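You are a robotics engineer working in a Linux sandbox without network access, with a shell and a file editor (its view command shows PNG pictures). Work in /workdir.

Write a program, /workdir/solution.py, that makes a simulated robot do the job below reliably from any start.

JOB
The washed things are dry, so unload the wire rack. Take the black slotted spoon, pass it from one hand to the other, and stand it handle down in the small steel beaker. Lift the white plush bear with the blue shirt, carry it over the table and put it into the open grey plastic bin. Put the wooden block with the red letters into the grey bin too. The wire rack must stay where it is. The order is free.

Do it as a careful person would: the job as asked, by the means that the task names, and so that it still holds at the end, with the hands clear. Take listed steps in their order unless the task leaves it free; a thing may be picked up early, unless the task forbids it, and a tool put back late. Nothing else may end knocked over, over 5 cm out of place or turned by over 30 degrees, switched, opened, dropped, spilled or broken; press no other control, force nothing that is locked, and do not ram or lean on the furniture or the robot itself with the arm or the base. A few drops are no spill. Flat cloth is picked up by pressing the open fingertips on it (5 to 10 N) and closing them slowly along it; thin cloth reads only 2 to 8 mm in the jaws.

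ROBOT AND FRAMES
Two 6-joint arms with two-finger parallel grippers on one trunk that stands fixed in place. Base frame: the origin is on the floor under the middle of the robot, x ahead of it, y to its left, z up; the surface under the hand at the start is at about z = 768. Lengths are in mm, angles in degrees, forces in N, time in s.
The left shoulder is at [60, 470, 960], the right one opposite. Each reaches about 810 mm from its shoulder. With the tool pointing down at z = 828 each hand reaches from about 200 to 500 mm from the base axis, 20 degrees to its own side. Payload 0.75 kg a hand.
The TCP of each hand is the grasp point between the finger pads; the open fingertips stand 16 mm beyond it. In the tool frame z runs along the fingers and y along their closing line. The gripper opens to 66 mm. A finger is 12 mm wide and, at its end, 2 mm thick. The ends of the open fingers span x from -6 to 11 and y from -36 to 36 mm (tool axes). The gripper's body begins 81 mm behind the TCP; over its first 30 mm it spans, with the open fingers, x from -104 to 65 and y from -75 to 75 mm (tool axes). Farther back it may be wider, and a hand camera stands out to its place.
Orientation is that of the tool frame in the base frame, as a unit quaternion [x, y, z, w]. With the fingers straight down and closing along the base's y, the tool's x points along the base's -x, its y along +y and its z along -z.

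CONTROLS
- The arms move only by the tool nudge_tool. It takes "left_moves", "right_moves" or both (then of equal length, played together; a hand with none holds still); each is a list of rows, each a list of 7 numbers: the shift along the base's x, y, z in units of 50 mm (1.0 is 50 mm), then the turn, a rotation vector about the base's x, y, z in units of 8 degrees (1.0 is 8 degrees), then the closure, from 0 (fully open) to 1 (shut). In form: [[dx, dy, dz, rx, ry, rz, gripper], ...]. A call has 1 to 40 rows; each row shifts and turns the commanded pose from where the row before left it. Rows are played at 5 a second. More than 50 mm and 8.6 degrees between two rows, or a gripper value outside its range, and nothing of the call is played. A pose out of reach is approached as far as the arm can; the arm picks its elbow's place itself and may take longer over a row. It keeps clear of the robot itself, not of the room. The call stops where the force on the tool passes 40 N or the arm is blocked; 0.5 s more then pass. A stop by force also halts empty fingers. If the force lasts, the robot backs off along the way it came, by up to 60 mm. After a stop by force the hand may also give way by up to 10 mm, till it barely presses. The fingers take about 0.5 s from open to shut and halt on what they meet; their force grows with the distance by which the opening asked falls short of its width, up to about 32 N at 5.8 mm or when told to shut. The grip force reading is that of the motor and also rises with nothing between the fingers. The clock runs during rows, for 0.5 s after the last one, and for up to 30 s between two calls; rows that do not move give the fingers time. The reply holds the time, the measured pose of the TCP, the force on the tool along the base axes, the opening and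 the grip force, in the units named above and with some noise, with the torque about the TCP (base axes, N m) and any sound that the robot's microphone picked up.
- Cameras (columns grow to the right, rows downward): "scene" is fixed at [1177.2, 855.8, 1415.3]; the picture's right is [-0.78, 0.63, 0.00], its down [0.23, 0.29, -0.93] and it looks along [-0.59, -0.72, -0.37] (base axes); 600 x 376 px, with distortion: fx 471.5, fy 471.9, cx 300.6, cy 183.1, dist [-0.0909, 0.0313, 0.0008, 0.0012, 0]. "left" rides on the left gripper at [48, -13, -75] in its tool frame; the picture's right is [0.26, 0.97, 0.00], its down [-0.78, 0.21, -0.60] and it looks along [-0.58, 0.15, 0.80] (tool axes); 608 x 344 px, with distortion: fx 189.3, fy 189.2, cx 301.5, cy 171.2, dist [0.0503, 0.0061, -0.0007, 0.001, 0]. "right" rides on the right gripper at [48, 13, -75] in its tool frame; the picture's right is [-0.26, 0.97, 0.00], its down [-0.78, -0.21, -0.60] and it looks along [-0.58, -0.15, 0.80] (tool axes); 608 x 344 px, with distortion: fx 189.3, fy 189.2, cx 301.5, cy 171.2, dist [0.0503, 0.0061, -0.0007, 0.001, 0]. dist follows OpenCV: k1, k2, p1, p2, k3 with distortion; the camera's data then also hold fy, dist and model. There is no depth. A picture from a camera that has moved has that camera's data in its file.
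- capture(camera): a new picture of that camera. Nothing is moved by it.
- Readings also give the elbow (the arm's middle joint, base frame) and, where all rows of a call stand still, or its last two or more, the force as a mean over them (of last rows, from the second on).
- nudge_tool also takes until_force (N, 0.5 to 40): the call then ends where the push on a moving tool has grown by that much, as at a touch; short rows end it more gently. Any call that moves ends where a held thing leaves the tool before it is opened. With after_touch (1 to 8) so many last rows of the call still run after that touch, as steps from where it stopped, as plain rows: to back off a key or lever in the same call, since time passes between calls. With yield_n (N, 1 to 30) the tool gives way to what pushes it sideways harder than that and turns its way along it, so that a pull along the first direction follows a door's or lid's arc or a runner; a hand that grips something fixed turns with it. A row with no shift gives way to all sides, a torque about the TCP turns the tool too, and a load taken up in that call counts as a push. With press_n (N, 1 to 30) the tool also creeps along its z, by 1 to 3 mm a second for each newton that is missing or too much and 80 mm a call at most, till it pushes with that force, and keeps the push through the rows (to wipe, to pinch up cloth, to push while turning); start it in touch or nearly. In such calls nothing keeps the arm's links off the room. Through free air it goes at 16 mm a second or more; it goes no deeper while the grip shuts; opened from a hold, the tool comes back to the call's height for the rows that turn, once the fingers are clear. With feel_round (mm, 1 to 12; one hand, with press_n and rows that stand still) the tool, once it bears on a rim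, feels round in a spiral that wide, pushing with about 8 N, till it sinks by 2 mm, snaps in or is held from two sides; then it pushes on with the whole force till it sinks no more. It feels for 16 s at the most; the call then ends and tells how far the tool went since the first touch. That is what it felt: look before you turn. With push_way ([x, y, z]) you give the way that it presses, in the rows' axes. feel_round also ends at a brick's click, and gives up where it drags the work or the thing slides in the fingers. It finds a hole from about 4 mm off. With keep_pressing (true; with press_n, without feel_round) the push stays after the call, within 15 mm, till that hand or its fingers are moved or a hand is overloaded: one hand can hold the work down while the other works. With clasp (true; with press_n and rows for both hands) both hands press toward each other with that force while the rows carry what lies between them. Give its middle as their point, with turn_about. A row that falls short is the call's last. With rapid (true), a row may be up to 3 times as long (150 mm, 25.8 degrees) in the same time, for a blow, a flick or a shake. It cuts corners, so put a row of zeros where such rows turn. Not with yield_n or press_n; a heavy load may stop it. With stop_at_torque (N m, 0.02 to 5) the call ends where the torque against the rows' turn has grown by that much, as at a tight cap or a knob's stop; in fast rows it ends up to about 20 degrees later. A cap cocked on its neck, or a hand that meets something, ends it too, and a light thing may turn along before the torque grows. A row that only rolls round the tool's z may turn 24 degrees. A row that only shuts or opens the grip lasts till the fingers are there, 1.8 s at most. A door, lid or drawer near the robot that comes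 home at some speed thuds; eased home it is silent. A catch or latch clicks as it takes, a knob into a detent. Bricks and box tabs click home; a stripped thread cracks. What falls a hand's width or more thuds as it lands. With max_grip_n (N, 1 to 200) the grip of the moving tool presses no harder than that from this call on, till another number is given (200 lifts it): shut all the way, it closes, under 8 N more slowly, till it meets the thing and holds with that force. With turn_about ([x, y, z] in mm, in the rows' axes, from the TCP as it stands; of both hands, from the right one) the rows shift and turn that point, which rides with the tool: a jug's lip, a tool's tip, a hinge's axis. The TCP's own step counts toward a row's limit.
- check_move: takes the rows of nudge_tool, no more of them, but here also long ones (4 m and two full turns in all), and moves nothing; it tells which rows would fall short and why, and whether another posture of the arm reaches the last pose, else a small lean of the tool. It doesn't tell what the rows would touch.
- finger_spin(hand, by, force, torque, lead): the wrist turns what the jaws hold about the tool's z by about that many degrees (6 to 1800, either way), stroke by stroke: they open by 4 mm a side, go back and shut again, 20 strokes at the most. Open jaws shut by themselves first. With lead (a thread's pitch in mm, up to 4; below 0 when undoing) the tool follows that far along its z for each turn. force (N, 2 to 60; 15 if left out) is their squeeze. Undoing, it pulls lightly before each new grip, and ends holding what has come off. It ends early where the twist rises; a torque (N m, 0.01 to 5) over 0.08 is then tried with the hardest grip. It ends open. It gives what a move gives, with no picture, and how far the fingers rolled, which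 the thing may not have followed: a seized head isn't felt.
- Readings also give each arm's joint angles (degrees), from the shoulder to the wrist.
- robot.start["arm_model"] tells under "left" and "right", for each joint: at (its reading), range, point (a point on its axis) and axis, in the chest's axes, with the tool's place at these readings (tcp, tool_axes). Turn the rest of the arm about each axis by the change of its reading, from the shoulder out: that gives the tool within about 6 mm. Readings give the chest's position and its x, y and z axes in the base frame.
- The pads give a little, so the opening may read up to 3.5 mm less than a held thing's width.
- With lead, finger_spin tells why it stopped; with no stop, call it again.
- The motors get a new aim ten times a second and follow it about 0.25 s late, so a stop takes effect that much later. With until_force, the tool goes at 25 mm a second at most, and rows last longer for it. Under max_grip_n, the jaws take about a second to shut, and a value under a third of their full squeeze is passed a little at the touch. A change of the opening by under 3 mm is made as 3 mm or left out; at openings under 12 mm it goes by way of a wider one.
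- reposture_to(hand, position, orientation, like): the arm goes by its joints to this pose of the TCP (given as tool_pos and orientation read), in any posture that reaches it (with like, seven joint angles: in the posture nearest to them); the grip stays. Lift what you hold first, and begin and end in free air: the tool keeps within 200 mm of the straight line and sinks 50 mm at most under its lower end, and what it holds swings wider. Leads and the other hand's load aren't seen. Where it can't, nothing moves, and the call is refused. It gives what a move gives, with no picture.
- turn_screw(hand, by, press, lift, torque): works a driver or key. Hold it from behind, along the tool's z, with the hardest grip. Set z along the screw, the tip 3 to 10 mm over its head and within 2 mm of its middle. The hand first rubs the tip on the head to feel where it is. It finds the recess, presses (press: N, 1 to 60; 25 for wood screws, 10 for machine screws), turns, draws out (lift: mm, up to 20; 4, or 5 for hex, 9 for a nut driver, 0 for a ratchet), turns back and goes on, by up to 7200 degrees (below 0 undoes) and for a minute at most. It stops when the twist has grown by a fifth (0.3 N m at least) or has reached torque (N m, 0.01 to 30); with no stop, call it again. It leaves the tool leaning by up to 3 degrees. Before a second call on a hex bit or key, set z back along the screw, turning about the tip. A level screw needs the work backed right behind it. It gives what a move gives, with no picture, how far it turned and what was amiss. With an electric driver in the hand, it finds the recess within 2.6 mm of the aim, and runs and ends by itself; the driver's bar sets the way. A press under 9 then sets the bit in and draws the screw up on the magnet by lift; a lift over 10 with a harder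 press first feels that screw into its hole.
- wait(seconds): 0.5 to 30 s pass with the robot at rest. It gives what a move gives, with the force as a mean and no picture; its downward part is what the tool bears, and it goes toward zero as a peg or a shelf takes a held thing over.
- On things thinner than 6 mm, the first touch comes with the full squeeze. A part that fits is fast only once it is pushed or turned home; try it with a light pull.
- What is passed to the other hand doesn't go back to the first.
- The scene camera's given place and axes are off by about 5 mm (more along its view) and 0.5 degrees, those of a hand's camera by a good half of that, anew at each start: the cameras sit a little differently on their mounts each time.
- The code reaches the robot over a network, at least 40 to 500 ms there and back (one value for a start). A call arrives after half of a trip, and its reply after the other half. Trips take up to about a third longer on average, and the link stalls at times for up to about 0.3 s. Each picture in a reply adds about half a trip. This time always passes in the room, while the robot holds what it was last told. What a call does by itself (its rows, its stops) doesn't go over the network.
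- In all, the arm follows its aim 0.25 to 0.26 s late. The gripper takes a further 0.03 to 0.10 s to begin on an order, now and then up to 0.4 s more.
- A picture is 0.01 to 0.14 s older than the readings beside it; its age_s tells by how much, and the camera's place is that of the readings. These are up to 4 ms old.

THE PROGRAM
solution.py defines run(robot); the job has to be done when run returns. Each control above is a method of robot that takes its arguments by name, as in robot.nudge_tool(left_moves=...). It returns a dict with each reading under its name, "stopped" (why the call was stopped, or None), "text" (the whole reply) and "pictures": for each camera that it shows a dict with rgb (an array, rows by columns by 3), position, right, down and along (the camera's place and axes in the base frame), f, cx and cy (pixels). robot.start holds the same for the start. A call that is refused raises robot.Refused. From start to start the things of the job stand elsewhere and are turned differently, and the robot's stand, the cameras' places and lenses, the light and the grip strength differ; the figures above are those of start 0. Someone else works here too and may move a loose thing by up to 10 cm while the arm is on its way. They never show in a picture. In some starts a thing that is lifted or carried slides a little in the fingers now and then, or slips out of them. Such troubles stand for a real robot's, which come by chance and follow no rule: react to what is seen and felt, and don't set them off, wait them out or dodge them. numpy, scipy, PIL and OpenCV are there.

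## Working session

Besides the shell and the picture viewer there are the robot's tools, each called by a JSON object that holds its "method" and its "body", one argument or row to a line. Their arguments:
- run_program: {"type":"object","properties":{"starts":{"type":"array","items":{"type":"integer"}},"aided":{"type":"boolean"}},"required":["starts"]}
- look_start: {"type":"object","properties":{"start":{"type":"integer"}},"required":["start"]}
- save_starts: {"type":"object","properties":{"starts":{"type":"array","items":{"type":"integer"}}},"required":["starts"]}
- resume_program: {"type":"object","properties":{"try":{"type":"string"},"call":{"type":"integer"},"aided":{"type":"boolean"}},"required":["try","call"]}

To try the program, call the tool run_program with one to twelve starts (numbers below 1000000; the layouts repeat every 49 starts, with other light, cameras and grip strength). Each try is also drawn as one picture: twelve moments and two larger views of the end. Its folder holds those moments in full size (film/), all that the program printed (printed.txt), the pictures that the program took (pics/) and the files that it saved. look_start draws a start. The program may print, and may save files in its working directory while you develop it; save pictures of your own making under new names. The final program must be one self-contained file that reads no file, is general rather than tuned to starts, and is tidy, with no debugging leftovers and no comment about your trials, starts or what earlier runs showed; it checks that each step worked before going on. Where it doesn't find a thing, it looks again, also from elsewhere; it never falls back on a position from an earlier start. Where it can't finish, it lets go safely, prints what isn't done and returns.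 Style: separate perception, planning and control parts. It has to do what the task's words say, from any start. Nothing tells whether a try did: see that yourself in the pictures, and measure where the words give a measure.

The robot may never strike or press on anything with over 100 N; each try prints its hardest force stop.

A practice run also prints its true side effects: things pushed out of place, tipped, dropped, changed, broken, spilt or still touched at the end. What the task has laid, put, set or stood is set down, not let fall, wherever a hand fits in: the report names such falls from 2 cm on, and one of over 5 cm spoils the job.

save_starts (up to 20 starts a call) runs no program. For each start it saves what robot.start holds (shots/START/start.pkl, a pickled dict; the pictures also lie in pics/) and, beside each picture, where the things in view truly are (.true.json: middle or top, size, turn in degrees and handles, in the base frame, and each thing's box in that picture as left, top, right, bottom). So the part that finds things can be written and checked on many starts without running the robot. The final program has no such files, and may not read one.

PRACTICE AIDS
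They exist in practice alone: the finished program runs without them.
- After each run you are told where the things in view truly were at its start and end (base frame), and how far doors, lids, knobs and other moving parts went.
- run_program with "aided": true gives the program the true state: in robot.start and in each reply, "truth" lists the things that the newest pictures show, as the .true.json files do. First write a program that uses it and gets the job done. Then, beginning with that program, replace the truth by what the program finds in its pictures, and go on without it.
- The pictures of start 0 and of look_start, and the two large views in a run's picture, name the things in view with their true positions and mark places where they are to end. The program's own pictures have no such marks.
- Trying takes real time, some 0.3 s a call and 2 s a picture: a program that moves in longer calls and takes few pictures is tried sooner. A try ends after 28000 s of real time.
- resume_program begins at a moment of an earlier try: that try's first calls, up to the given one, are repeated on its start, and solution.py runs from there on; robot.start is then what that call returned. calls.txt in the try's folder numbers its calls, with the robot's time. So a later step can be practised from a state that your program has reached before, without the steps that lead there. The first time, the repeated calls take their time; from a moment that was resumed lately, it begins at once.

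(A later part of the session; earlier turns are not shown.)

```bash
cd /workdir; cat src/20_view.py src/25_things.py
```

```text
# ---------------------------------------------------------------- perception: pictures

def sample(image, uv):
    """Bilinear lookup at pixel places; zero outside the image."""
    uv = np.asarray(uv, np.float32)
    count = uv.size // 2
    padded = np.full((-(-count // 1024) * 1024 + 1024, 2), -9, np.float32)
    padded[:count] = np.clip(uv.reshape(-1, 2), -9, 9999)
    values = cv2.remap(image, padded.reshape(-1, 1024, 2), None, cv2.INTER_LINEAR)
    return values.reshape(-1, *image.shape[2:])[:count].reshape(uv.shape[:-1] + image.shape[2:])


def blur(image, sigma):
    return cv2.GaussianBlur(np.asarray(image, np.float32), (0, 0), sigma)


def disc(size):
    return cv2.getStructuringElement(cv2.MORPH_ELLIPSE, (size, size))


def ramp(value, zero, one):
    return np.clip((value - zero) / (one - zero), 0, 1)


def ridges(image, sigma):
    """Scaled second derivatives, from which ridge_strength reads bright lines of any direction."""
    smooth = blur(image, sigma)
    parts = [cv2.Sobel(smooth, cv2.CV_32F, *order) for order in ((2, 0), (1, 1), (0, 2))]
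    return np.stack(parts, -1) * np.float32(-sigma ** 2 / 4)


def ridge_strength(ridge, normal):
    nx, ny = normal[..., 0], normal[..., 1]
    return ridge[..., 0] * nx * nx + 2 * ridge[..., 1] * nx * ny + ridge[..., 2] * ny * ny


class View:
    """A picture with its camera's pose, and with the pixels marked that the hands hide."""

    def __init__(self, picture, pose=None):
        self.rgb = np.asarray(picture["rgb"], np.uint8)
        self.focal = np.array([picture["f"], picture.get("fy", picture["f"])], float)
        self.centre = np.array([picture["cx"], picture["cy"]], float)
        self.dist = np.array(picture.get("dist", np.zeros(5)), float)
        axes = np.array([picture[key] for key in ("right", "down", "along")], float).T
        self.pose = pose or Pose(picture["position"], Rotation.from_matrix(axes).as_matrix())
        self.clear = np.ones(self.rgb.shape[:2], np.float32)

    def project(self, points, pose=None):
        """Pixel places of points; those beside or behind the camera land far outside the picture."""
        local = (pose or self.pose).local(points)
        depth = np.maximum(local[..., 2], np.hypot(local[..., 0], local[..., 1]) / 3 + 1e-6)
        x, y = local[..., 0] / depth, local[..., 1] / depth
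        k1, k2, p1, p2, k3 = self.dist
        r2 = x * x + y * y
        radial = 1 + r2 * (k1 + r2 * (k2 + r2 * k3))
        bent = np.stack([x * radial + 2 * p1 * x * y + p2 * (r2 + 2 * x * x),
                         y * radial + p1 * (r2 + 2 * y * y) + 2 * p2 * x * y], -1)
        return bent * self.focal + self.centre

    def ray(self, uv):
        plain = (np.asarray(uv, float) - self.centre) / self.focal
        plain = cv2.undistortPoints(plain.reshape(-1, 1, 2), np.eye(3), self.dist).reshape(-1, 2)
        return unit(np.c_[plain, np.ones(len(plain))] @ self.pose.R.T).reshape(np.shape(uv)[:-1] + (3,))

    def on_level(self, uv, z):
        """Where the pixels' rays reach the height z."""
        ray = self.ray(uv)
        return self.pose.p + ray * (z - self.pose.p[2]) / np.minimum(ray[..., 2:], -1e-3)

    def hide(self, corners, margin):
        """Mark a convex body as hiding what lies behind it."""
        share = np.linspace(0, 1, 9)[:, None, None, None]
        points = (corners[:, None] * share + corners[None] * (1 - share)).reshape(-1, 3)
        points = points[self.pose.local(points)[:, 2] > 5]
        if len(points) > 2:
            hull = cv2.convexHull(np.clip(self.project(points), -3000, 3000).astype(np.int32))
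            cv2.fillConvexPoly(self.clear, hull, 0)
            cv2.polylines(self.clear, [hull], True, 0, 2 * margin + 1)

    def without(self, corners):
        """A copy in which a convex body counts as hidden."""
        view = copy(self)
        view.clear = self.clear.copy()
        view.hide(corners, 2)
        return view

    def sees(self, points):
        return sample(self.clear, self.project(points)) > 0.99

    @cached_property
    def log_rgb(self):
        return np.log(blur(self.rgb, 0.7) + 12)

    @cached_property
    def looks(self):
        """For each pixel, from 0 to 1, how it differs from the wooden table."""
        red, green, blue = np.moveaxis(self.log_rgb, -1, 0)
        tint = blue - red
        wood = red[(tint < -0.65) & (self.clear > 0)]
        light = red - (np.median(wood) if len(wood) > 500 else np.log(180, dtype=np.float32))
        grey = ramp(tint, -0.7, -0.25) * ramp(tint, 0.6, 0.3)
        dark = np.maximum(grey * ramp(light, -0.2, -0.65), ramp(tint, 0.6, 0.3) * ramp(light, -0.65, -1.1))
        streak = np.maximum(dark, ramp(cv2.morphologyEx(red, cv2.MORPH_BLACKHAT, disc(21)), 0.2, 0.55))
        pink = ramp(red - green - 0.6 * np.maximum(green - blue, 0), 0.06, 0.3)
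        near_pink = blur(cv2.dilate(ramp(pink, 0.05, 0.3), disc(15)), 2)
        return {"grey": ramp(tint, -0.7, -0.2), "blue": ramp(tint, 0.2, 0.8), "red": ramp(red - green, 0.25, 0.8),
                "pink": pink, "pale": near_pink * ramp(green - blur(green, 6), -0.15, 0.2) * ramp(tint, -0.05, -0.15),
                "white": grey * ramp(light, -0.7, -0.25), "dark": dark, "dark streak": streak,
                "near dark": cv2.dilate(streak, disc(5))}

    @cached_property
    def tabletop(self):
        """The pixels that have the table behind them: those within the hull of all the wood in view."""
        wood = cv2.erode(((self.looks["grey"] < 0.3) * self.clear).astype(np.uint8), disc(9))
        spots = self.on_level(np.r_[[[0, 0]], 2 * np.argwhere(wood[::2, ::2])[:, ::-1]], TABLE)[1:]
        spots = spots[(spots[:, 0] > TABLE_FRONT - 40) & (np.hypot(spots[:, 0], spots[:, 1]) < 1300)]
        mask = np.zeros_like(self.clear)
        if len(spots) > 2:
            hull = spots[cv2.convexHull(spots[:, :2].astype(np.float32), returnPoints=False).ravel()]
            outline = np.linspace(hull, np.roll(hull, -1, 0), 12, axis=1).reshape(-1, 3)
            cv2.fillPoly(mask, [self.project(outline).round().astype(np.int32)], 1)
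        return cv2.dilate(mask, disc(9))

    @cached_property
    def wiry(self):
        """How much greyer than its surroundings a thin thing is."""
        grey = self.log_rgb[..., 2] - self.log_rgb[..., 0]
        return np.minimum(cv2.morphologyEx(grey, cv2.MORPH_TOPHAT, disc(13)), 0.5)


# ---------------------------------------------------------------- perception: the rack as a landmark

class RackFit:
    """A camera's pose, found by laying the rack's wires over its picture.

    spread is how far the view's own pose may be off, as a twist about the pivot; search also tries larger turns.
    """

    def __init__(self, view, rack, pivot, spread, search):
        self.view, self.pivot, self.prior = view, pivot, np.diag(np.asarray(spread, float) ** -2)
        self.points, self.tangents = rack.apply(RACK_POINTS), RACK_TANGENTS @ rack.R.T
        self.ridges = {sigma: ridges(view.wiry, sigma) for sigma in (1.5, 2.5)}
        guesses = [np.zeros(6)] + (self.rough_turns() if search else [])
        self.score, self.seen, twist, information = max(map(self.refine, guesses), key=lambda fit: fit[0])
        self.pose = view.pose.twisted(twist, pivot)
        lever = np.eye(6)
        lever[3:, :3] = np.radians(np.cross(np.eye(3), self.pose.p - pivot)).T
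        self.covariance = lever @ np.linalg.inv(information) @ lever.T
        self.good = self.score > max(75, (0.42 if search else 0.45) * self.seen)

    def place(self, twist, points):
        return self.view.project(points, self.view.pose.twisted(twist, self.pivot))

    def wires(self, twist):
        """Which points are in view, their pixels, and the normals of the wires there."""
        uv = self.place(twist, self.points)
        along = unit(self.place(twist, self.points + self.tangents) - uv)
        seen = np.flatnonzero(sample(self.view.clear, uv) > 0.99)
        return seen, uv[seen], along[seen, ::-1] * [-1, 1]

    def rough_turns(self):
        """The few turns of the camera that bring the most wires onto bright lines."""
        seen, uv, normal = (part[::2] for part in self.wires(np.zeros(6)))
        slopes = np.stack([self.place(step, self.points[seen]) - uv for step in np.eye(6)[:3]])
        turns = grid(*[np.arange(-11, 11.1)] * 3)
        ridge = sample(ridges(self.view.wiry, 3.0) * self.view.clear[..., None], uv + np.tensordot(turns, slopes, 1))
        score = np.clip(ridge_strength(ridge, normal), 0, 0.05).sum(1)
        return [np.r_[best, 0, 0, 0] for best in peaks(turns, score, apart=2.5, count=4)]

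    def refine(self, twist):
        """Pull the wires onto the nearest lines. Gives score, points in view, twist and its information matrix."""
        for span, sigma in ((8, 2.5), (6, 2.5), (5, 1.5), (4, 1.5), (3, 1.5), (2.5, 1.5), (2.5, 1.5)):
            seen, uv, normal = self.wires(twist)
            offsets = np.arange(-span, span + 0.01, 0.25)
            strength = ridge_strength(sample(self.ridges[sigma], uv[:, None] + offsets[:, None] * normal[:, None]),
                                      normal[:, None])
            best = (strength * np.exp(-0.5 * (offsets / span) ** 2)).argmax(1)
            peak = strength[np.arange(len(seen)), best]
            weight = np.minimum(peak / 0.06, 1) * (peak > 0.015) * (abs(offsets[best]) < span)
            target, points = uv + offsets[best, None] * normal, self.points[seen]
            for _ in range(2):
                miss, *moved = (((self.place(twist + step, points) - target) * normal).sum(1)
                                for step in np.r_[np.zeros((1, 6)), 0.1 * np.eye(6)])
                slope = (np.array(moved) - miss) / 0.1
                trust = weight / (1 + (4 * miss / span) ** 2)
                information = (slope * trust) @ slope.T + self.prior
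                twist = twist - np.linalg.solve(information, slope @ (trust * miss) + self.prior @ twist)
        return (weight * np.exp(-miss ** 2 / 2)).sum(), len(seen), twist, information


def peaks(places, scores, apart, count):
    """The best-scoring places that differ by more than apart in some coordinate."""
    found = []
    for index in np.argsort(-scores)[:2000]:
        if all((abs(places[index] - other) > apart).any() for other in found):
            found.append(places[index])
            if len(found) == count:
                break
    return found


def rack_candidates(view):
    """Likely poses of the rack, from a search over the table in front of the robot."""
    cell, low, size, border = 3.0, np.array([-100.0, -750.0]), (370, 500), 75
    places = low + cell * np.moveaxis(np.indices(size), 0, -1)
    levels = {}
    for height in (5, 108):
        uv = view.project(np.dstack([places, np.full(size, TABLE + height)]))
        levels[height] = ridges(sample(view.wiry * view.clear, uv).T, 1.8).transpose(1, 0, 2)
    level = abs(RACK_TANGENTS[:, 2]) < 0.1
    poses, scores = [], []
    for yaw in np.arange(-90, 90, 3.0):
        R, total, strengths = turn(yaw * UP), 0, {}
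        for point, tangent in zip(RACK_POINTS[level][::2], RACK_TANGENTS[level][::2]):
            kind = (5 if point[2] < 50 else 108, abs(tangent[0]) > 0.5)
            if kind not in strengths:
                strengths[kind] = np.clip(ridge_strength(levels[kind[0]], R[:, int(kind[1])]), 0, 0.05)
            i, j = border + np.round((R @ point)[:2] / cell).astype(int)
            total = total + strengths[kind][i:i + size[0] - 2 * border, j:j + size[1] - 2 * border]
        i, j = np.unravel_index(total.argmax(), total.shape)
        poses.append([*places[i + border, j + border], yaw])
        scores.append(total.max())
    best = peaks(np.array(poses), np.array(scores), apart=np.array([15, 15, 8]), count=3)
    return [Pose([x, y, TABLE], turn(yaw * UP)) for x, y, yaw in best]


def find_rack(view, least):
    """The rack's pose and the pose that the view then has; None if less than this share of its wires show."""
    fits = [(RackFit(view, rack, view.pose.p, [0.4, 0.4, 3, 30, 30, 4], search=False), rack)
            for rack in rack_candidates(view)]
    fit, rack = max(fits, key=lambda pair: pair[0].score)
    if fit.score < max(60, least * fit.seen):
        return None
    # A camera's place and bearing are known better than where its rays meet the table.
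    back = view.pose.minus(fit.pose) * [0, 0, 1, 1, 1, 0]
    return rack.twisted(back, fit.pose.p), fit.pose.twisted(back)


def fingertip_corners(view, outline):
    """The two corners of a dark fingertip that is expected near this outline, or None."""
    expected = view.project(outline)
    inside, edges = expected.mean(0), []
    for a, b, count in zip(expected[:-1], expected[1:], (20, 6, 20)):
        normal = unit(b - a)[::-1] * [-1, 1]
        share = (np.arange(count)[:, None] + 1.5) / (count + 2)
        edges.append((a + share * (b - a), normal * np.sign(normal @ (a - inside))))
    red = blur(view.rgb[..., 0], 0.6)
    capped, shifts = np.minimum(red, 130), grid(*[np.arange(-16, 17)] * 2)[:, None]
    contrast = sum((sample(capped, uv + shifts + 2 * normal) - sample(capped, uv + shifts - 2 * normal)).sum(1)
                   for uv, normal in edges)
    lines = []
    for uv, normal in edges:
        across = uv[:, None] + shifts[contrast.argmax()] + np.arange(-4, 4.01, 0.1)[:, None] * normal
        rise = sample(red, across + 0.7 * normal) - sample(red, across - 0.7 * normal)
        sharp = rise.max(1) > 15
        if sharp.mean() < 0.7:
            return None
        found = across[np.arange(len(uv)), rise.argmax(1)][sharp].astype(np.float32)
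        dx, dy, x, y = cv2.fitLine(found, cv2.DIST_HUBER, 0.3, 0.01, 0.01).ravel()
        lines.append(np.cross([x, y, 1], [dx, dy, 0]))
    corners = np.cross(lines[:2], lines[1:])
    corners = corners[:, :2] / (corners[:, 2:] + 1e-12)
    return corners if norm(np.diff(corners - expected[1:3], axis=0)) < 3 else None


class Calibration:
    """A Kalman filter for how the hands and their cameras truly lie, given the readings."""

    # How far the parts of the state may be off at first: the rack's frame, then for each arm the other four.
    BASE = [0.3, 0.3, 1.5, 12, 12, 3]
    JOINTS, SAG, FOOT, MOUNT = [1.5, 1.5, 1.5, 3, 3, 3], [0.7], [0.4] * 3 + [2.5] * 3, [0.35] * 3 + [3] * 3
    PLAY = np.diag([0.25] * 3 + [1.0] * 3) ** 2
    DRIFT = np.diag([0, 0, 0.05, 0.4, 0.4, 0] + 2 * ([0.05] * 7 + [0] * 12)) ** 2

    def __init__(self, arms):
        self.arms = arms
        spread = np.array(self.BASE + 2 * (self.JOINTS + self.SAG + self.FOOT + self.MOUNT))
        self.covariance = np.diag(spread ** 2)
        self.adopt(np.zeros(len(spread)))

    def adopt(self, state):
        self.state, self.adopted = state, {side: self.parts(side, state) for side in SIDES}

    def parts(self, side, state=None):
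        """The transform of the arm's foot, its joint offsets, its sag, and its camera's mount."""
        if state is None:
            return self.adopted[side]
        joints, sag, foot, mount = np.split(state[6:].reshape(2, -1)[SIDES.index(side)], [6, 7, 13])
< truncated lines 292-403 >
...0)], 1.0, True
    opening, sink, leeway = OPENING, 0, 18
    leans = slants = (-12, 0, 15, 30, 45, 60)

    def mask(self, view):
        """The pixels that tell something about it."""
        return view.clear * view.tabletop if self.plain else view.clear

    @cached_property
    def skin(self):
        return np.concatenate(self.pieces)

    def apart(self, pose, other):
        """How far it lies apart in two poses."""
        return norm(pose.p - other.p)

    def seated(self, pose, width):
        """Its pose in the tool frame after the fingers have closed on it to this width."""
        return pose


class Beaker(Thing):
    """The origin is the middle of its mouth."""
    name, look, rest, period, cell, clearly, distance = "beaker", "dark", 100.0, 0, (7, 0), 0.6, 250
    floor, leans = 3.0, (15, 30, 45, 60)
    pieces = [np.concatenate([26 * circle(18) - UP * depth for depth in range(0, 101, 10)])]

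    def probes(self, eye, slack):
        ring = circle(20)
        return [edge("dark", 24 * ring, ring, slack + 1), ("dark", 8 * ring[::2], (27 + slack) * ring[::2], 1.0)]


class Bin(Thing):
    """The origin is the middle of its rim; x runs along it."""
    name, look, rest, period, cell, clearly, distance = "bin", "grey", 75.0, 180, (16, 9), 0.42, 370
    floor, half = 4.0, np.array([130, 95, 0])
    rim, along = map(np.array, zip(*bent_wire(half * [(1, 1, 0), (-1, 1, 0), (-1, -1, 0), (1, -1, 0)], [16] * 4, 9)))
    outward = np.cross(along, UP)
    wall = -12 * outward - rest * UP
    pieces = [(rim - 3 * outward + np.linspace(0, 1, 8)[:, None, None] * wall).reshape(-1, 3)]

    def probes(self, eye, slack):
        rim, outward, wall = self.rim[::2], self.outward[::2], self.wall[::2]
        faces_eye = ((eye - rim) * np.cross(wall, self.along[::2])).sum(-1, keepdims=True) > 0
        sight = unit(eye - rim)
        outward = unit(outward - (outward * sight).sum(-1, keepdims=True) * sight)
        return [edge("grey", rim + wall * faces_eye, outward, slack)]

    def holds(self, pose, point):
        return (abs(pose.local(point)) < self.half - 10)[:2].all()

    def apart(self, pose, other):
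        return min(np.linalg.norm(pose.apply(self.rim) - other.apply(way * self.rim), axis=1).max() for way in (1, -1))


class Block(Thing):
    """A cube. Five faces have a red frame, a pale band and a red sign; the sixth looks much like the table."""
    name, look, rest, period, cell, clearly, distance = "block", "pink", 17.0, 90, (2, 15), 0.3, 220
    wobble, widths, plain, opening, sink = (5, 5, 3), (28, 39), False, 55, -2
    stances, slants = [(0, 0), (22, 0), (-22, 0), (0, 22), (0, -22)], (35, 45, 25, 55, 10)
    pieces = [17 * grid(*[np.linspace(-1, 1, 4)] * 3)]
    faces = [turn(rotvec) for rotvec in ([0, 0, 0], [90, 0, 0], [-90, 0, 0], [0, 90, 0], [0, -90, 0])]
    square = np.array([turn(yaw * UP) @ [1, share, 0] for yaw in range(0, 360, 90) for share in (-0.75, 0, 0.75)])

    def probes(self, eye, slack):
        probes = []
        for R in self.faces:
            frame, band, sign = ((half * self.square + 17 * UP) @ R.T for half in (14.5, 10.8, 2))
            weight = 5.5 * np.maximum(unit(eye - 17 * R[:, 2]) @ R[:, 2] - 0.2, 0)
            probes += [("red", frame, band, weight), ("pale", band, frame, weight), ("pink", sign, band, weight)]
        return probes

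    def grips(self):
        return [Grip(abs(skew) / 15, (0, 0, 0), yaw + skew, 18) for yaw in range(0, 360, 90) for skew in (-7, 0, 7)]

    def berths(self):
        return list(product(grid([-85, 85], [-36, -18, 0, 18, 36], [0]), range(0, 360, 90)))

    def seated(self, pose, width):
        return centred(pose, np.eye(3)[abs(pose.R[1]).argmax()], np.zeros(3))


class Bear(Thing):
    """The origin is in its neck; x runs from the head to the feet."""
    name, look, rest, period, cell, clearly, distance = "bear", "grey", 34.0, 360, (9, 18), 0.55, 260
    wobble, widths, core, plain, sink = (0, 6, 5), (2, 55), 0.88, False, 3
    head, head_size = np.array([-33.0, 0, 2]), np.array([35.0, 38, 34])
    shirt, shirt_size = np.array([26.0, 0, 0]), np.array([28.0, 37, 26])
    ears = [ball_skin([-60, y, 0], [14] * 3)[::4] for y in (-34, 34)]
    pieces = [np.concatenate([ball_skin(head, head_size + 2)] + ears), ball_skin([30, 0, 0], [30, 54, 30]),
              ball_skin([68, 0, 2], [24, 32, 22])]

    def probes(self, eye, slack):
        return [ball_edge("white", self.head, self.head_size, eye, slack + 2, 20),
                ball_edge("blue", self.shirt, self.shirt_size, eye, slack + 7, 20)]

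    def grips(self):
        return [Grip(abs(skew) / 20, (2, 0, 0), yaw + skew, 12) for yaw in (0, 180) for skew in (-15, 0, 15)]

    def berths(self):
        return [(turn(yaw * UP) @ [x, y, 0], yaw) for yaw in (0, 180) for x in (-28, 8) for y in (-10, 10)]


class Spoon(Thing):
    """The origin is on the handle, near the head; x runs toward the head, z stands on its face."""
    name, look, rest, period, cell, clearly, distance = "spoon", "dark", 11.0, 360, (4, 4), 0.6, 270
    wobble, widths, opening, sink, leeway = (12, 12, 7), (0.3, 36), 42, 6, 7
    stances = [(roll, 0) for roll in (0, 90, 180, 270)] + [(0, pitch) for pitch in (-60, -40, -20, 20, 40, 60)]
    end = np.array([-100.0, 0, 0])
    handle, section = grid(np.arange(-92, 20, 10), [0], [0]), np.array([1, 1, 0.58])
    girth = np.interp(handle[:, :1], [-92, -75, 18], [4.6, 5.3, 3.6])
    dome, dome_size = Pose([66, 0, -5], turn([0, 4.3, 0])), np.array([41, 20.5, 9.5])  # the head: half an ellipsoid
    pieces = [grid(np.arange(-100, 25, 8), [-5, 5], [-4, 4]),
              dome.apply(np.r_[circle(18), unit(circle(12) + 1.5 * UP)] * dome_size)]
    bowl = Pose([77, 0, 4], turn([0, 9, 0]))  # where the head is taken, flat between the pads

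    def probes(self, eye, slack):
        across = unit(np.cross(eye - self.handle, [1.0, 0, 0]))
        girth = self.girth * np.linalg.norm(across * self.section, axis=-1, keepdims=True)
        sides = [edge("dark streak", self.handle + way * girth, way, slack, girth) for way in (across, -across)]
        onward = unit(np.cross(eye - self.end, across[:, :1]))
        middle = self.end + [4, 0, 0]
        reach = 4 * np.linalg.norm(onward * self.section, axis=-1, keepdims=True)
        tip = middle + onward * reach + across[:, :1] * [[-1], [0], [1]]
        return sides + [edge("dark streak", tip, onward, 1.5 * slack, weight=2.0), self.head_edge(eye, slack)]

    def head_edge(self, eye, slack):
        """Probes across the head's outline, which follows its dome on one side and its rim on the other."""
        sight, (cos, sin, _) = self.dome.local(eye), circle(18).T[..., None]
        toward = unit(sight / self.dome_size)
        across = unit(np.cross(UP + [1e-3, 0, 0], toward))
        upward = np.cross(toward, across)
        upward = np.where(sin > 0, upward, unit(upward * [1, 1, 0]))
        outline, along = (cos * across + sin * upward) * self.dome_size, (cos * upward - sin * across) * self.dome_size
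        outward = unit(np.cross(along, sight)) @ self.dome.R.T
        return edge("dark", self.dome.apply(outline), outward, slack, depth=4, weight=outline[..., 0] > -39)

    def grips(self):
        return [Grip(abs(x + 58) / 30, (x, 0, 0), yaw, 9) for yaw in (0, 180) for x in range(-88, -27, 15)]

    def neck_grips(self):
        """Grips from the head's side, which leave the handle free for the beaker."""
        return [Grip(-1.5, (16, 0, 0), 180, 9, range(32, 57, 8)), Grip(-1.5, (16, 0, 0), 0, 9, range(-56, -31, 8))]

    def by_head(self, held):
        return held.local(PAD)[0] > 45

    def by_handle(self, held):
        return held.local(PAD)[0] < 0

    def seated(self, pose, width):
        if self.by_head(pose):
            return centred(pose, self.bowl.R[:, 2], self.bowl.p)
        # The handle is oval and may roll between the pads; the width tells which way it lies.
        axis = 2 if width < 1.2 * np.interp(pose.local(PAD)[0], self.handle[:, 0], self.girth[:, 0]) else 1
        if abs(pose.R[1, axis]) < abs(pose.R[1, 3 - axis]):
            pose = pose @ Pose(R=turn([90, 0, 0]))
        return centred(pose, np.eye(3)[axis], np.zeros(3))


class StandingSpoon(Spoon):
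    """Only its head shows over the beaker, turned any way."""
    spine = grid(np.arange(25, 100, 6), [0], [0])

    def probes(self, eye, slack):
        across = unit(np.cross(eye - self.spine, [1.0, 0, 0]))
        return [("near dark", self.spine + way, self.spine + 34 * way, 1.0) for way in (across, -across)]


BEAKER, BIN, BLOCK, BEAR, SPOON = Beaker(), Bin(), Block(), Bear(), Spoon()


def centred(pose, axis, point):
    """A pose in the tool frame, moved so that an axis of it is the closing line and a point is between the pads."""
    axis = pose.R @ axis
    pose = pose.twisted(np.r_[np.degrees(np.cross(axis * np.sign(axis[1]), [0, 1, 0])), 0, 0, 0], PAD)
    return pose.shifted([0, -pose.apply(point)[1], 0])


class Search:
    """Lays a thing's outline over pictures.

    Each sight is a view and a base pose. A guess is a roll, pitch, yaw and shift; with it, the thing's pose is
    base @ guess @ offset.
    """

    def __init__(self, thing, sights, offset=Pose()):
        self.thing, self.sights, self.offset = thing, sights, offset

    def frames(self, guesses):
        R = Rotation.from_euler("xyz", guesses[:, :3], degrees=True).as_matrix()
        return guesses[:, None, 3:] + (R @ self.offset.p)[:, None], R @ self.offset.R

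    def contrast(self, guesses, slack):
        """For each view and guess, the contrast along the outline and the share of the outline that shows."""
        p, R = self.frames(guesses)
        results = []
        for view, base in self.sights:
            camera, mask = base.inv() @ view.pose, self.thing.mask(view)
            eye = (camera.p - p) @ R
            reach = np.maximum(slack, 1.2 * np.linalg.norm(eye, axis=-1, keepdims=True) / view.focal[0])
            sums = count = 0
            for look, *pair, weight in self.thing.probes(eye, reach):
                inside, outside = (view.project(points @ R.transpose(0, 2, 1) + p, camera) for points in pair)
                seen = sample(mask, inside) * sample(mask, outside)
                step = sample(view.looks[look], inside) - sample(view.looks[look], outside)
                sums, count = sums + (weight * np.array([seen * step, seen])).sum(-1), count + seen.shape[-1]
            results.append(sums / count)
        return np.stack(results, 1)

    def best(self, seeds, steps, spread):
        """Climb from the best seeds; spread tells how far each part of a guess is likely to lie from zero."""
        def score(guesses, slack):
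            chunks = np.array_split(guesses, len(guesses) // 4000 + 1)
            return np.concatenate([self.contrast(chunk, slack)[0].sum(0) for chunk in chunks]) - 0.01 * (
                (guesses / np.maximum(spread, 1e-6)) ** 2).sum(1)

        rng, coarse = np.random.default_rng(0), 0.8 * max(steps[3:])
        guesses = np.array(peaks(seeds, score(seeds, coarse), apart=2.5 * np.maximum(steps, 1), count=10))
        for scale in np.repeat(0.75 ** np.arange(8), 2):
            noise = rng.normal(size=(len(guesses), 20, 6)) * steps * scale
            trials = guesses[:, None] + np.concatenate([noise, -noise], 1)
            scores = score(trials.reshape(-1, 6), coarse * scale).reshape(len(guesses), -1)
            guesses = np.take_along_axis(trials, np.argsort(-scores)[:, :5, None], 1).mean(1)
        best = guesses[[score(guesses, 1.5).argmax()]]
        ((p,),), (R,) = self.frames(best)
        totals, shares = self.contrast(best, 1.5)[..., 0]
        view, base = self.sights[totals.argmax()]
        in_view = view.sees((base @ Pose(p, R)).apply(self.thing.skin)).mean()
        return Sighting(self.thing, Pose(p, R), totals, shares, in_view)


class Sighting:
    """A thing's likeliest pose, judged in the view that shows it best; second is the next view's contrast."""

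    def __init__(self, thing, pose, totals, shares, in_view):
        self.pose, self.total = pose, totals.sum()
        DEBUG("note", self, shares[totals.argmax()], in_view)
        self.contrast = totals.max() / max(shares[totals.argmax()], 0.6)
        self.second = np.sort(np.r_[0, totals / np.maximum(shares, 0.5)])[-2]
        self.fits = self.contrast > 0.72 * thing.clearly
        self.sure = self.contrast > thing.clearly and in_view > 0.8


def find(thing, views, near, radius, stance=(0, 0)):
    """The best match for a thing that rests on the table near a place, at about this roll and pitch."""
    stance, (step, yaw_step) = Pose(R=turn([0, stance[1], 0]) @ turn([stance[0], 0, 0])), thing.cell
    raised = thing.skin[:, 2].min() - stance.apply(thing.skin)[:, 2].min()
    base = Pose(at_height(near, TABLE + thing.rest + raised))
    places = grid(*[np.arange(-radius, radius + 1, step)] * 2, [0])
    places = places[(np.linalg.norm(places, axis=1) <= radius) & (base.apply(places)[:, 0] > TABLE_FRONT)]
    likely, yaws = 0, np.arange(0, thing.period, yaw_step) if thing.period else [0]
    for view in views:
        look = view.looks[thing.look] * thing.mask(view)
        likely = likely + sample(cv2.dilate(look, disc(3)) + blur(look, 7), view.project(base.apply(places)))
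    places = places[np.argsort(-likely)[:min(max((likely > 0.6).sum(), 6000 // len(yaws)), 1000)]]
    seeds = np.concatenate([np.c_[np.tile([0, 0, yaw], (len(places), 1)), places] for yaw in yaws])
    roll, nod, height = thing.wobble
    found = Search(thing, [(view, base) for view in views], stance).best(
        seeds, np.array([roll / 2, nod / 2, yaw_step / 1.5, step / 1.2, step / 1.2, height / 2]),
        np.array([roll, nod, np.inf, np.inf, np.inf, height]))
    found.pose = base @ found.pose
    return found


def follow(thing, sights, pose, spread, pivot=(0, 0, 0)):
    """The best match near a pose, which is in the frame that comes with each view. Spread and pivot are in its axes."""
    centre, spread = pose @ Pose(pivot), np.array(spread, float)
    seeds = np.r_[np.zeros((1, 6)), np.random.default_rng(0).normal(size=(4000, 6)) * spread]
    found = Search(thing, [(view, base @ centre) for view, base in sights], Pose(pivot).inv()).best(
        seeds, np.minimum(spread / 2, [8, 3, 3, 4, 4, 4]), spread)
    found.pose = centre @ found.pose
    return found


def find_standing(views, beaker):
    """The best match for the spoon as it leans in the beaker, handle down."""
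    views, base = [view.without(beaker.apply(BEAKER.skin[::5])) for view in views], Pose(beaker.p - 50 * UP)
    seeds = grid([0], np.arange(-84, -58, 2), np.arange(0, 360, 4), [0], [0], [0])
    found = Search(StandingSpoon(), [(view, base) for view in views], Pose([53, 0, 0])).best(
        seeds, np.array([0, 2, 4, 3, 3, 2]), np.array([0, np.inf, np.inf, 5, 5, 3]))
    found.pose = base @ found.pose
    return found
```

```bash
cd /workdir; sed -n 285,360p src/20_view.py; sed -n 1,50p src/25_things.py; cat src/30_plan.py
```

```text
        self.state, self.adopted = state, {side: self.parts(side, state) for side in SIDES}

    def parts(self, side, state=None):
        """The transform of the arm's foot, its joint offsets, its sag, and its camera's mount."""
        if state is None:
            return self.adopted[side]
        joints, sag, foot, mount = np.split(state[6:].reshape(2, -1)[SIDES.index(side)], [6, 7, 13])
        foot = Pose().twisted(foot, self.arms[side].shoulder).twisted(state[:6], np.array([400, 0, TABLE]))
        return foot, joints, sag[0], camera_mount(side).twisted(mount)

    def offsets(self, side, pose, joints, sag):
        return joints + sag * (norm(flat(pose.p - self.arms[side].shoulder)) / 250 - 2) * np.eye(6)[1]

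    def true(self, side, read, state=None):
        """The pose that a hand truly has where this one is read."""
        arm, (foot, joints, sag, _) = self.arms[side], self.parts(side, state)
        return foot @ arm.forward(arm.inverse(read) + self.offsets(side, read, joints, sag))

    def joints(self, side, true):
        """The joint angles that are read where the hand truly has this pose."""
        foot, joints, sag, _ = self.parts(side)
        pose = foot.inv() @ true
        return self.arms[side].inverse(pose) - self.offsets(side, pose, joints, sag)

    def reading(self, side, true):
        return self.arms[side].forward(self.joints(side, true))

    def mount(self, side, state=None):
        return self.parts(side, state)[3]

    def camera(self, side, read, state=None):
        return self.true(side, read, state) @ self.mount(side, state)

    @staticmethod
    def slope(function, state):
        here = function(state)
        return here, np.array([function(state + 0.05 * step) - here for step in np.eye(len(state))]).T / 0.05

    def doubt(self, side, read):
        """How many degrees the camera's axes may still be off."""
        expected = self.camera(side, read)
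        _, slope = self.slope(lambda state: self.camera(side, read, state).minus(expected)[:3], self.state)
        return float(np.sqrt(np.trace(slope @ self.covariance @ slope.T)))

    def update(self, miss, noise):
        """Take in a measurement, given as a function of the state that should be zero; False if it is absurd."""
        state = self.state
        for _ in range(2):
            here, slope = self.slope(miss, state)
            surprise, spread = slope @ (state - self.state) - here, slope @ self.covariance @ slope.T + noise
            gain = self.covariance @ slope.T @ np.linalg.inv(spread)
            state = self.state + gain @ surprise
        if surprise @ np.linalg.solve(spread, surprise) > 60:
            return False
        self.covariance = self.covariance - gain @ slope @ self.covariance
        self.adopt(state)
        return True

    def learn_mount(self, side, view, width):
        """Learn the camera's mount from where the fingertips show."""
        for sign in (-1, 1):
            outline = fingertip_outline(sign, width)
            corners = fingertip_corners(view, view.pose.apply(self.mount(side).local(outline)))
            if corners is not None:
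                self.update(lambda state: (view.project(outline[1:3], self.mount(side, state)) - corners).ravel(),
                            0.8 ** 2 * np.eye(4))

    def learn_pose(self, side, read, fit):
        """Learn from a camera's pose as it was fitted to the rack; False if the two don't agree."""
        self.covariance = self.covariance + self.DRIFT
        return self.update(lambda state: self.camera(side, read, state).minus(fit.pose), fit.covariance + self.PLAY)


# ---------------------------------------------------------------- perception: the things

def circle(count):
    return np.array([heading(yaw) for yaw in np.arange(count) * 360 / count])


def edge(look, points, outward, slack, depth=np.inf, weight=1.0):
    """Probes across an outline: just inside it the picture should have the look, just outside not."""
    return look, points - outward * np.minimum(slack, depth), points + outward * slack, weight


def ball_edge(look, middle, radii, eye, slack, count):
    toward = unit((eye - middle) / radii)
    across = unit(np.cross(toward, [1.0, 0.01, 0.0]))
    ring = circle(count)
    outline = (ring[:, :1] * across + ring[:, 1:2] * np.cross(toward, across)) * radii
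    return edge(look, middle + outline, unit(outline), slack, depth=20)


def ball_skin(middle, radii):
    directions = grid(*[np.linspace(-1, 1, 7)] * 3)
    return middle + unit(directions[abs(directions).max(1) == 1]) * radii


# A way to take a thing: the point between the pads, the yaw toward which the hand leans, its largest roll, its leans.
Grip = namedtuple("Grip", "cost point yaw roll leans", defaults=[range(-56, 57, 8)])


class Thing:
    """What is known of a thing beforehand, in its own frame.

    pieces: its convex parts, as points on them      rest: the height of its origin over the table
    period: the yaw after which it looks the same    wobble: the roll, pitch and rise that it may have
    stances: the rolls and pitches it can fall into  core: the share of its size that doesn't give
    look: how the picture looks at its origin        clearly: the contrast that its outline must have
    plain: whether it shows only against the wood    cell: the steps of a search, in mm and degrees
    distance, leans: how it is best looked at        opening: how wide the fingers come to it
    sink: how far below a grip's point the pads go   leeway: how far short of that point they may stay
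    widths: what the gripper may read holding it     slants: the leans to look with after a fall

    probes(eye, slack): pairs of places on both sides of its outline, as it is seen from the eye
    grips(): the ways to take it
    berths(): the spots and yaws at which it may lie in the bin
    """

    wobble, stances, core, plain = (0, 0, 0), [(0, 0)], 1.0, True
    opening, sink, leeway = OPENING, 0, 18
    leans = slants = (-12, 0, 15, 30, 45, 60)


# ---------------------------------------------------------------- planning

CRUISE = TABLE + 145  # what is above this passes over the rack, the bin and the empty beaker
TABLE_MIDDLE, TABLE_REACH = np.array([620, 0, TABLE]), [350, 900]  # this much surely is table
# The joint angles, as Kinematics counts them, that plans keep within, and how near to these it gets awkward.
JOINT_LIMITS = np.array([[-120, 120], [13, 150], [31, 155], [-165, 165], [15, 121], [-168, 168]])
JOINT_MARGINS = np.array([20, 8, 22, 60, 20, 25])


class Bulk:
    """The room that a gripper takes up, with what it holds, as convex pieces in the tool frame."""

    def __init__(self, width, thing=None, held=None):
        pieces = gripper_parts(width) + ([held.apply(piece) for piece in thing.pieces] if thing else [])
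        planes = [np.unique(ConvexHull(piece).equations.round(4), axis=0) for piece in pieces]
        self.pieces, self.corners, self.planes = pieces, np.concatenate(pieces), np.concatenate(planes)
        self.firsts = np.cumsum([0] + [len(some) for some in planes[:-1]])
        self.box = self.corners.min(0) - 40, self.corners.max(0) + 40

    @cached_property
    def skin(self):
        middles = [(piece[:, None] + piece[None]).reshape(-1, 3) / 2 for piece in self.pieces if len(piece) <= 16]
        return np.unique(np.concatenate([self.corners] + middles), axis=0)

    def lowest(self, pose):
        return pose.apply(self.corners)[:, 2].min()

    def gap(self, pose, obstacles):
        """The least distance to these points, up to 40; below zero if one is inside."""
        local = pose.local(obstacles)
        local = local[((local > self.box[0]) & (local < self.box[1])).all(1)]
        outside = local @ self.planes[:, :3].T + self.planes[:, 3]
        return np.maximum.reduceat(outside, self.firsts, axis=1).min(initial=40.0)

    def raised(self, pose, height):
        return pose.shifted(UP * max(height - self.lowest(pose), 0))


def backed(pose, distance):
    return pose.shifted(-distance * pose.R[:, 2])


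def between(first, last, count):
    return [first.toward(last, share) for share in np.linspace(0, 1, count)]


def tilt_of(axis):
    return float(np.degrees(np.arccos(np.clip(axis[2], -1, 1))))


def blocked(eye, points, blockers):
    """For each point, whether the line of sight to it passes close by one of the blockers."""
    along = (blockers - eye) @ unit(points - eye).T
    aside = ((blockers - eye) ** 2).sum(1, keepdims=True) - along ** 2
    return ((aside < 20 ** 2) & (along > 0) & (along < np.linalg.norm(points - eye, axis=1) - 30)).any(0)


class Trouble(Exception):
    """A step didn't go as planned."""


class NoRoom(Trouble):
    """The planner has found no way."""


class Planner:
    """Chooses paths of poses that an arm reaches at ease and that keep its gripper off everything."""

    def __init__(self, calibration, side):
        self.calibration, self.side = calibration, side
        self.shoulder = calibration.arms[side].shoulder

    def strain(self, pose):
        """0 well within the joints' limits, 1 for each joint at its limit, infinite beyond."""
        q = self.calibration.joints(self.side, pose)
        room = np.minimum(q - JOINT_LIMITS[:, 0], JOINT_LIMITS[:, 1] - q) / JOINT_MARGINS
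        return np.inf if room.min() < 0 else float((np.maximum(1 - room, 0) ** 2).sum())

    def choose(self, purpose, options, bulk, obstacles, wanted=15.0, checks=6):
        """The best path of the options (cost, path), weighing strain and any gap under the wanted one."""
        best, least = None, 10.0
        for cost, path in sorted(options, key=lambda option: option[0]):
            if cost >= least:
                break
            cost += max(map(self.strain, path))
            if cost >= least:
                continue
            poses = [pose for ends in zip(path, path[1:]) for pose in between(*ends, checks)] or path
            crowding = 0
            for pose in sorted(poses, key=lambda pose: pose.p[2]):
                gap = bulk.gap(pose, obstacles)
                crowding = max(crowding, 6 * max(1 - gap / wanted, 0) ** 2 if gap > 0 else np.inf)
                if cost + crowding >= least:
                    break
            else:
                best, least = path, cost + crowding
        if best is None:
            raise NoRoom(f"the {self.side} hand has no room or reach to {purpose}")
        DEBUG(purpose, self, least, best, bulk, obstacles)
        return best

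    def route(self, first, last, bulk, height):
        """A way by the joints that stays above a height, but for a steep ramp from a lower end."""
        arm, (foot, *_) = self.calibration.arms[self.side], self.calibration.parts(self.side)
        q_first, q_last = (arm.inverse(foot.inv() @ pose) for pose in (first, last))
        count = int(max(abs(q_last - q_first).max() / 6.5, norm(last.p - first.p) / 33)) + 1
        poses = [foot @ arm.forward(q) for q in np.linspace(q_first, q_last, count + 1)]
        return [bulk.raised(poses[i], min(height, bulk.lowest(first) + 30 * i, bulk.lowest(last) + 30 * (count - i)))
                for i in range(1, count)] + [last]

    def swing(self, first, last):
        """A cost for how far the joints must turn."""
        return abs(self.calibration.joints(self.side, first) - self.calibration.joints(self.side, last)).max() / 300

    def viewpoint(self, now, bulk, height, view, points, distance, leans, obstacles, blockers, tried):
        """A pose, unlike those tried, from which the camera sees the points past the fingers and against the table."""
        mount, sight, options = self.calibration.mount(self.side), turn([0, -12, 0]) @ UP, []
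        middle, points = (points.min(0) + points.max(0)) / 2, points[::len(points) // 40 + 1]
        for yaw, lean, share in product(range(-180, 180, 20), leans, (0.85, 1, 1.25, 1.55, 1.9)):
            R = hand_axes(yaw, lean)
            pose = bulk.raised(Pose(middle - R @ (mount.p + share * distance * sight), R), height)
            camera = pose @ mount
            clear = sample(view.clear, view.project(points, camera))
            hidden = 1 - (clear * ~blocked(camera.p, points, blockers)).mean()
            rays = points - camera.p
            behind = camera.p + rays * (TABLE - camera.p[2]) / np.minimum(rays[:, 2:], -1)
            astray = (abs(behind - TABLE_MIDDLE)[:, :2] > TABLE_REACH).any(1).mean()
            repeated = sum(norm(pose.p - other.p) < 120 and pose.R[:, 0] @ other.R[:, 0] > 0.5 for other in tried)
            cost = 8 * hidden + 3 * astray + 3 * repeated + ((lean - leans[0]) / 50) ** 2 + 1.5 * abs(share - 1)
            options.append((cost + self.swing(now, pose), [pose]))
        return self.choose("look", options, bulk, obstacles, wanted=40)[0]

    def grasp(self, thing, place, grips, obstacles):
        """The pose above a thing and the pose at it, where the fingers close on nothing else."""
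        bulk, options = Bulk(thing.opening), []
        upright = place.R[:, 1 + abs(place.R[2, 1:]).argmax()]
        close_by = obstacles[np.linalg.norm(obstacles - place.p, axis=1) < 170]
        askew = [grip._replace(cost=grip.cost + 1.5 + abs(skew) / 30, yaw=grip.yaw + skew, roll=24)
                 for grip in grips for skew in range(-30, 31, 15)]
        for grip in grips + askew:
            point = place.apply(grip.point)
            for lean, roll in product(grip.leans, np.linspace(-grip.roll, grip.roll, 7)):
                R = hand_axes(yaw_of(place.R[:, 0]) + grip.yaw, lean, roll)
                pose = bulk.raised(Pose(point - thing.sink * UP - R @ PAD, R), TABLE + 2)
                x, y, z = (pose.local(close_by) - PAD).T
                caught = (abs(x) < 10 + 0.3 * np.maximum(-z, 0)) & (abs(y) < thing.opening / 2) & (z > -70)
                shallower = 19 - z[caught].min(initial=19)
                pose = backed(pose, shallower)
                if (pose.local(point) - PAD)[2] < thing.leeway:
                    above = backed(pose, (CRUISE - 15 - bulk.lowest(pose)) / max(-R[2, 2], 0.6))
                    unseen = max((place.p - pose.p) @ R[:, 0], 0) / 20
                    awkward = norm([tilt_of(abs(upright @ R)) / 40, roll / grip.roll, shallower / 9]) ** 2
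                    options.append((grip.cost + unseen + awkward, [above, pose]))
        return self.choose(f"take the {thing.name}", options, bulk, obstacles)

    def lift(self, now, bulk, along, obstacles):
        """A way up to the cruising height; a thing that sticks through the rack is first drawn out along its length."""
        options, inward = [], unit(flat(self.shoulder - now.p))
        side_steps = [np.zeros(3), *(7 * circle(6)), *(13 * circle(12))]
        for side_step, draw, drift in product(side_steps, range(-150, 151, 50), (0, 0.3, 0.6, 0.9)):
            clear = now.shifted(side_step + 25 * UP)
            free = clear.shifted(draw * unit(flat(along)))
            top = free.shifted((UP + drift * inward) * max(CRUISE - bulk.lowest(free), 0))
            options.append((drift + norm(side_step) / 50 + abs(draw) ** 0.5 / 3, [clear, free, top]))
        return self.choose("rise", options, bulk, obstacles, wanted=22, checks=24)

    def drop_off(self, now, bulk, thing, held, berths, leans, obstacles):
        """The pose above one of the berths (a point to rest on and a yaw) and the pose that sets a held thing on it."""
        options = []
        for (spot, yaw), lean, roll in product(berths, leans, (-12, 0, 12)):
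            R = hand_axes(0, lean, roll) @ held.R
            place = Pose(at_height(spot, TABLE - 50), turn((yaw - yaw_of(R[:, 0])) * UP) @ R)
            pose = bulk.raised(place @ held.inv(), spot[2])
            fall = max((pose @ held).p[2] - spot[2] - thing.rest, 0)
            cost = norm([tilt_of(abs(R[:, 2])) / 30, lean / 60, min(fall / 15, 2)]) ** 2 + self.swing(now, pose)
            for drift in (0, 0.35):
                way = UP + drift * unit(flat(self.shoulder - pose.p))
                options.append((cost + drift, [pose.shifted(way * (CRUISE - spot[2])), pose]))
        return self.choose(f"set the {thing.name} down", options, bulk, obstacles, wanted=18)

    def receive(self, spoon, flip):
        """Poses that look at a spoon held out, stand before its head, and take the head flat between the pads."""
        # The handle comes to lie a little toward the camera's side, where it shows past the fingertips.
        R = turn([180 * flip, 0, 0]) @ np.array([[0, 0, -1], [-1, 0, 0], [0, 1, 0]]) @ turn([0, -10, 0])
        grip = spoon @ SPOON.bowl @ Pose(-R @ PAD, R)
        look = (grip @ Pose([35, 0, -130])).twisted(np.r_[55 * unit(np.cross(spoon.R[:, 0], UP)), 0, 0, 0], grip.p)
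        return [look, backed(grip, 75), grip]

    def handover(self, giver, held, obstacles):
        """Where the giving hand holds the spoon out to this one, and which way up this hand takes it."""
        options, choices, toward = [], {}, np.sign(self.shoulder[1])
        giving, taking = Bulk(10, SPOON, held), Bulk(OPENING)
        roll = min((turn([angle, 0, 0]) for angle in range(0, 360, 90)), key=lambda R: R[2] @ held.R[2])
        places = product((400, 450, 500), (-40, 10, 60))
        for (x, y), yaw, rise, flip in product(places, (75, 90, 105, 120), (10, 20, 30, 40), (0, 1)):
            spoon = Pose([x, toward * y, TABLE], turn(toward * yaw * UP) @ turn([0, -rise, 0]) @ roll)
            spoon = spoon.shifted(UP * (CRUISE - min(giving.lowest(spoon @ held.inv()),
                                                     taking.lowest(self.receive(spoon, flip)[-1]))))
            offer, path = spoon @ held.inv(), self.receive(spoon, flip)
            spin = abs(self.calibration.joints(self.side, path[-1])[5])
            options.append((giver.strain(offer) + ((rise - 25) / 30) ** 2 + (y / 100) ** 2 + spin / 300, path))
            choices[id(path)] = offer, flip
        return choices[id(self.choose("take the spoon over", options, taking, obstacles, wanted=30))]

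    def insertion(self, now, bulk, held, mouth, obstacles):
        """The spoon's poses, from the beaker's mouth: handle beside it, over it, in it, and on the beaker's floor."""
        options, inward = [], unit(flat(self.shoulder - mouth))
        depth = BEAKER.rest - BEAKER.floor - 2
        for spin, tilt, bearing in product(range(0, 360, 15), (0, 6, 12, 18, 24), (-40, 0, 40)):
            way, path = turn(bearing * UP) @ inward, []
            for height, lean in ((45, tilt), (22, tilt), (-12, tilt), (-depth, min(tilt, 11))):
                R = turn(lean * np.cross(UP, way)) @ turn(spin * UP) @ turn([0, -90, 0])
                end = mouth + height * UP + way * np.tan(np.radians(lean)) * (height if height > -depth else height / 2)
                path.append(Pose(end - R @ SPOON.end, R) @ held.inv())
            sideways = unit(flat(path[0].R[:, 1]))
            path[0] = path[0].shifted(55 * sideways * np.sign(sideways[0] * (480 - mouth[0])))
            options.append((((tilt - 3) / 14) ** 2 + abs(bearing) / 200 + self.swing(now, path[0]), path))
        return [(pose @ held).shifted(-mouth) for pose in self.choose("reach the beaker", options, bulk, obstacles)]

    def lookout(self, rack):
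        """A pose out of the other hand's way, from which the camera watches the rack and what is behind it."""
        side = np.sign(self.shoulder[1])
        return Pose([400, side * max(side * rack[1] + 360, 280), TABLE + 320], hand_axes(-side * 85, 38))
```

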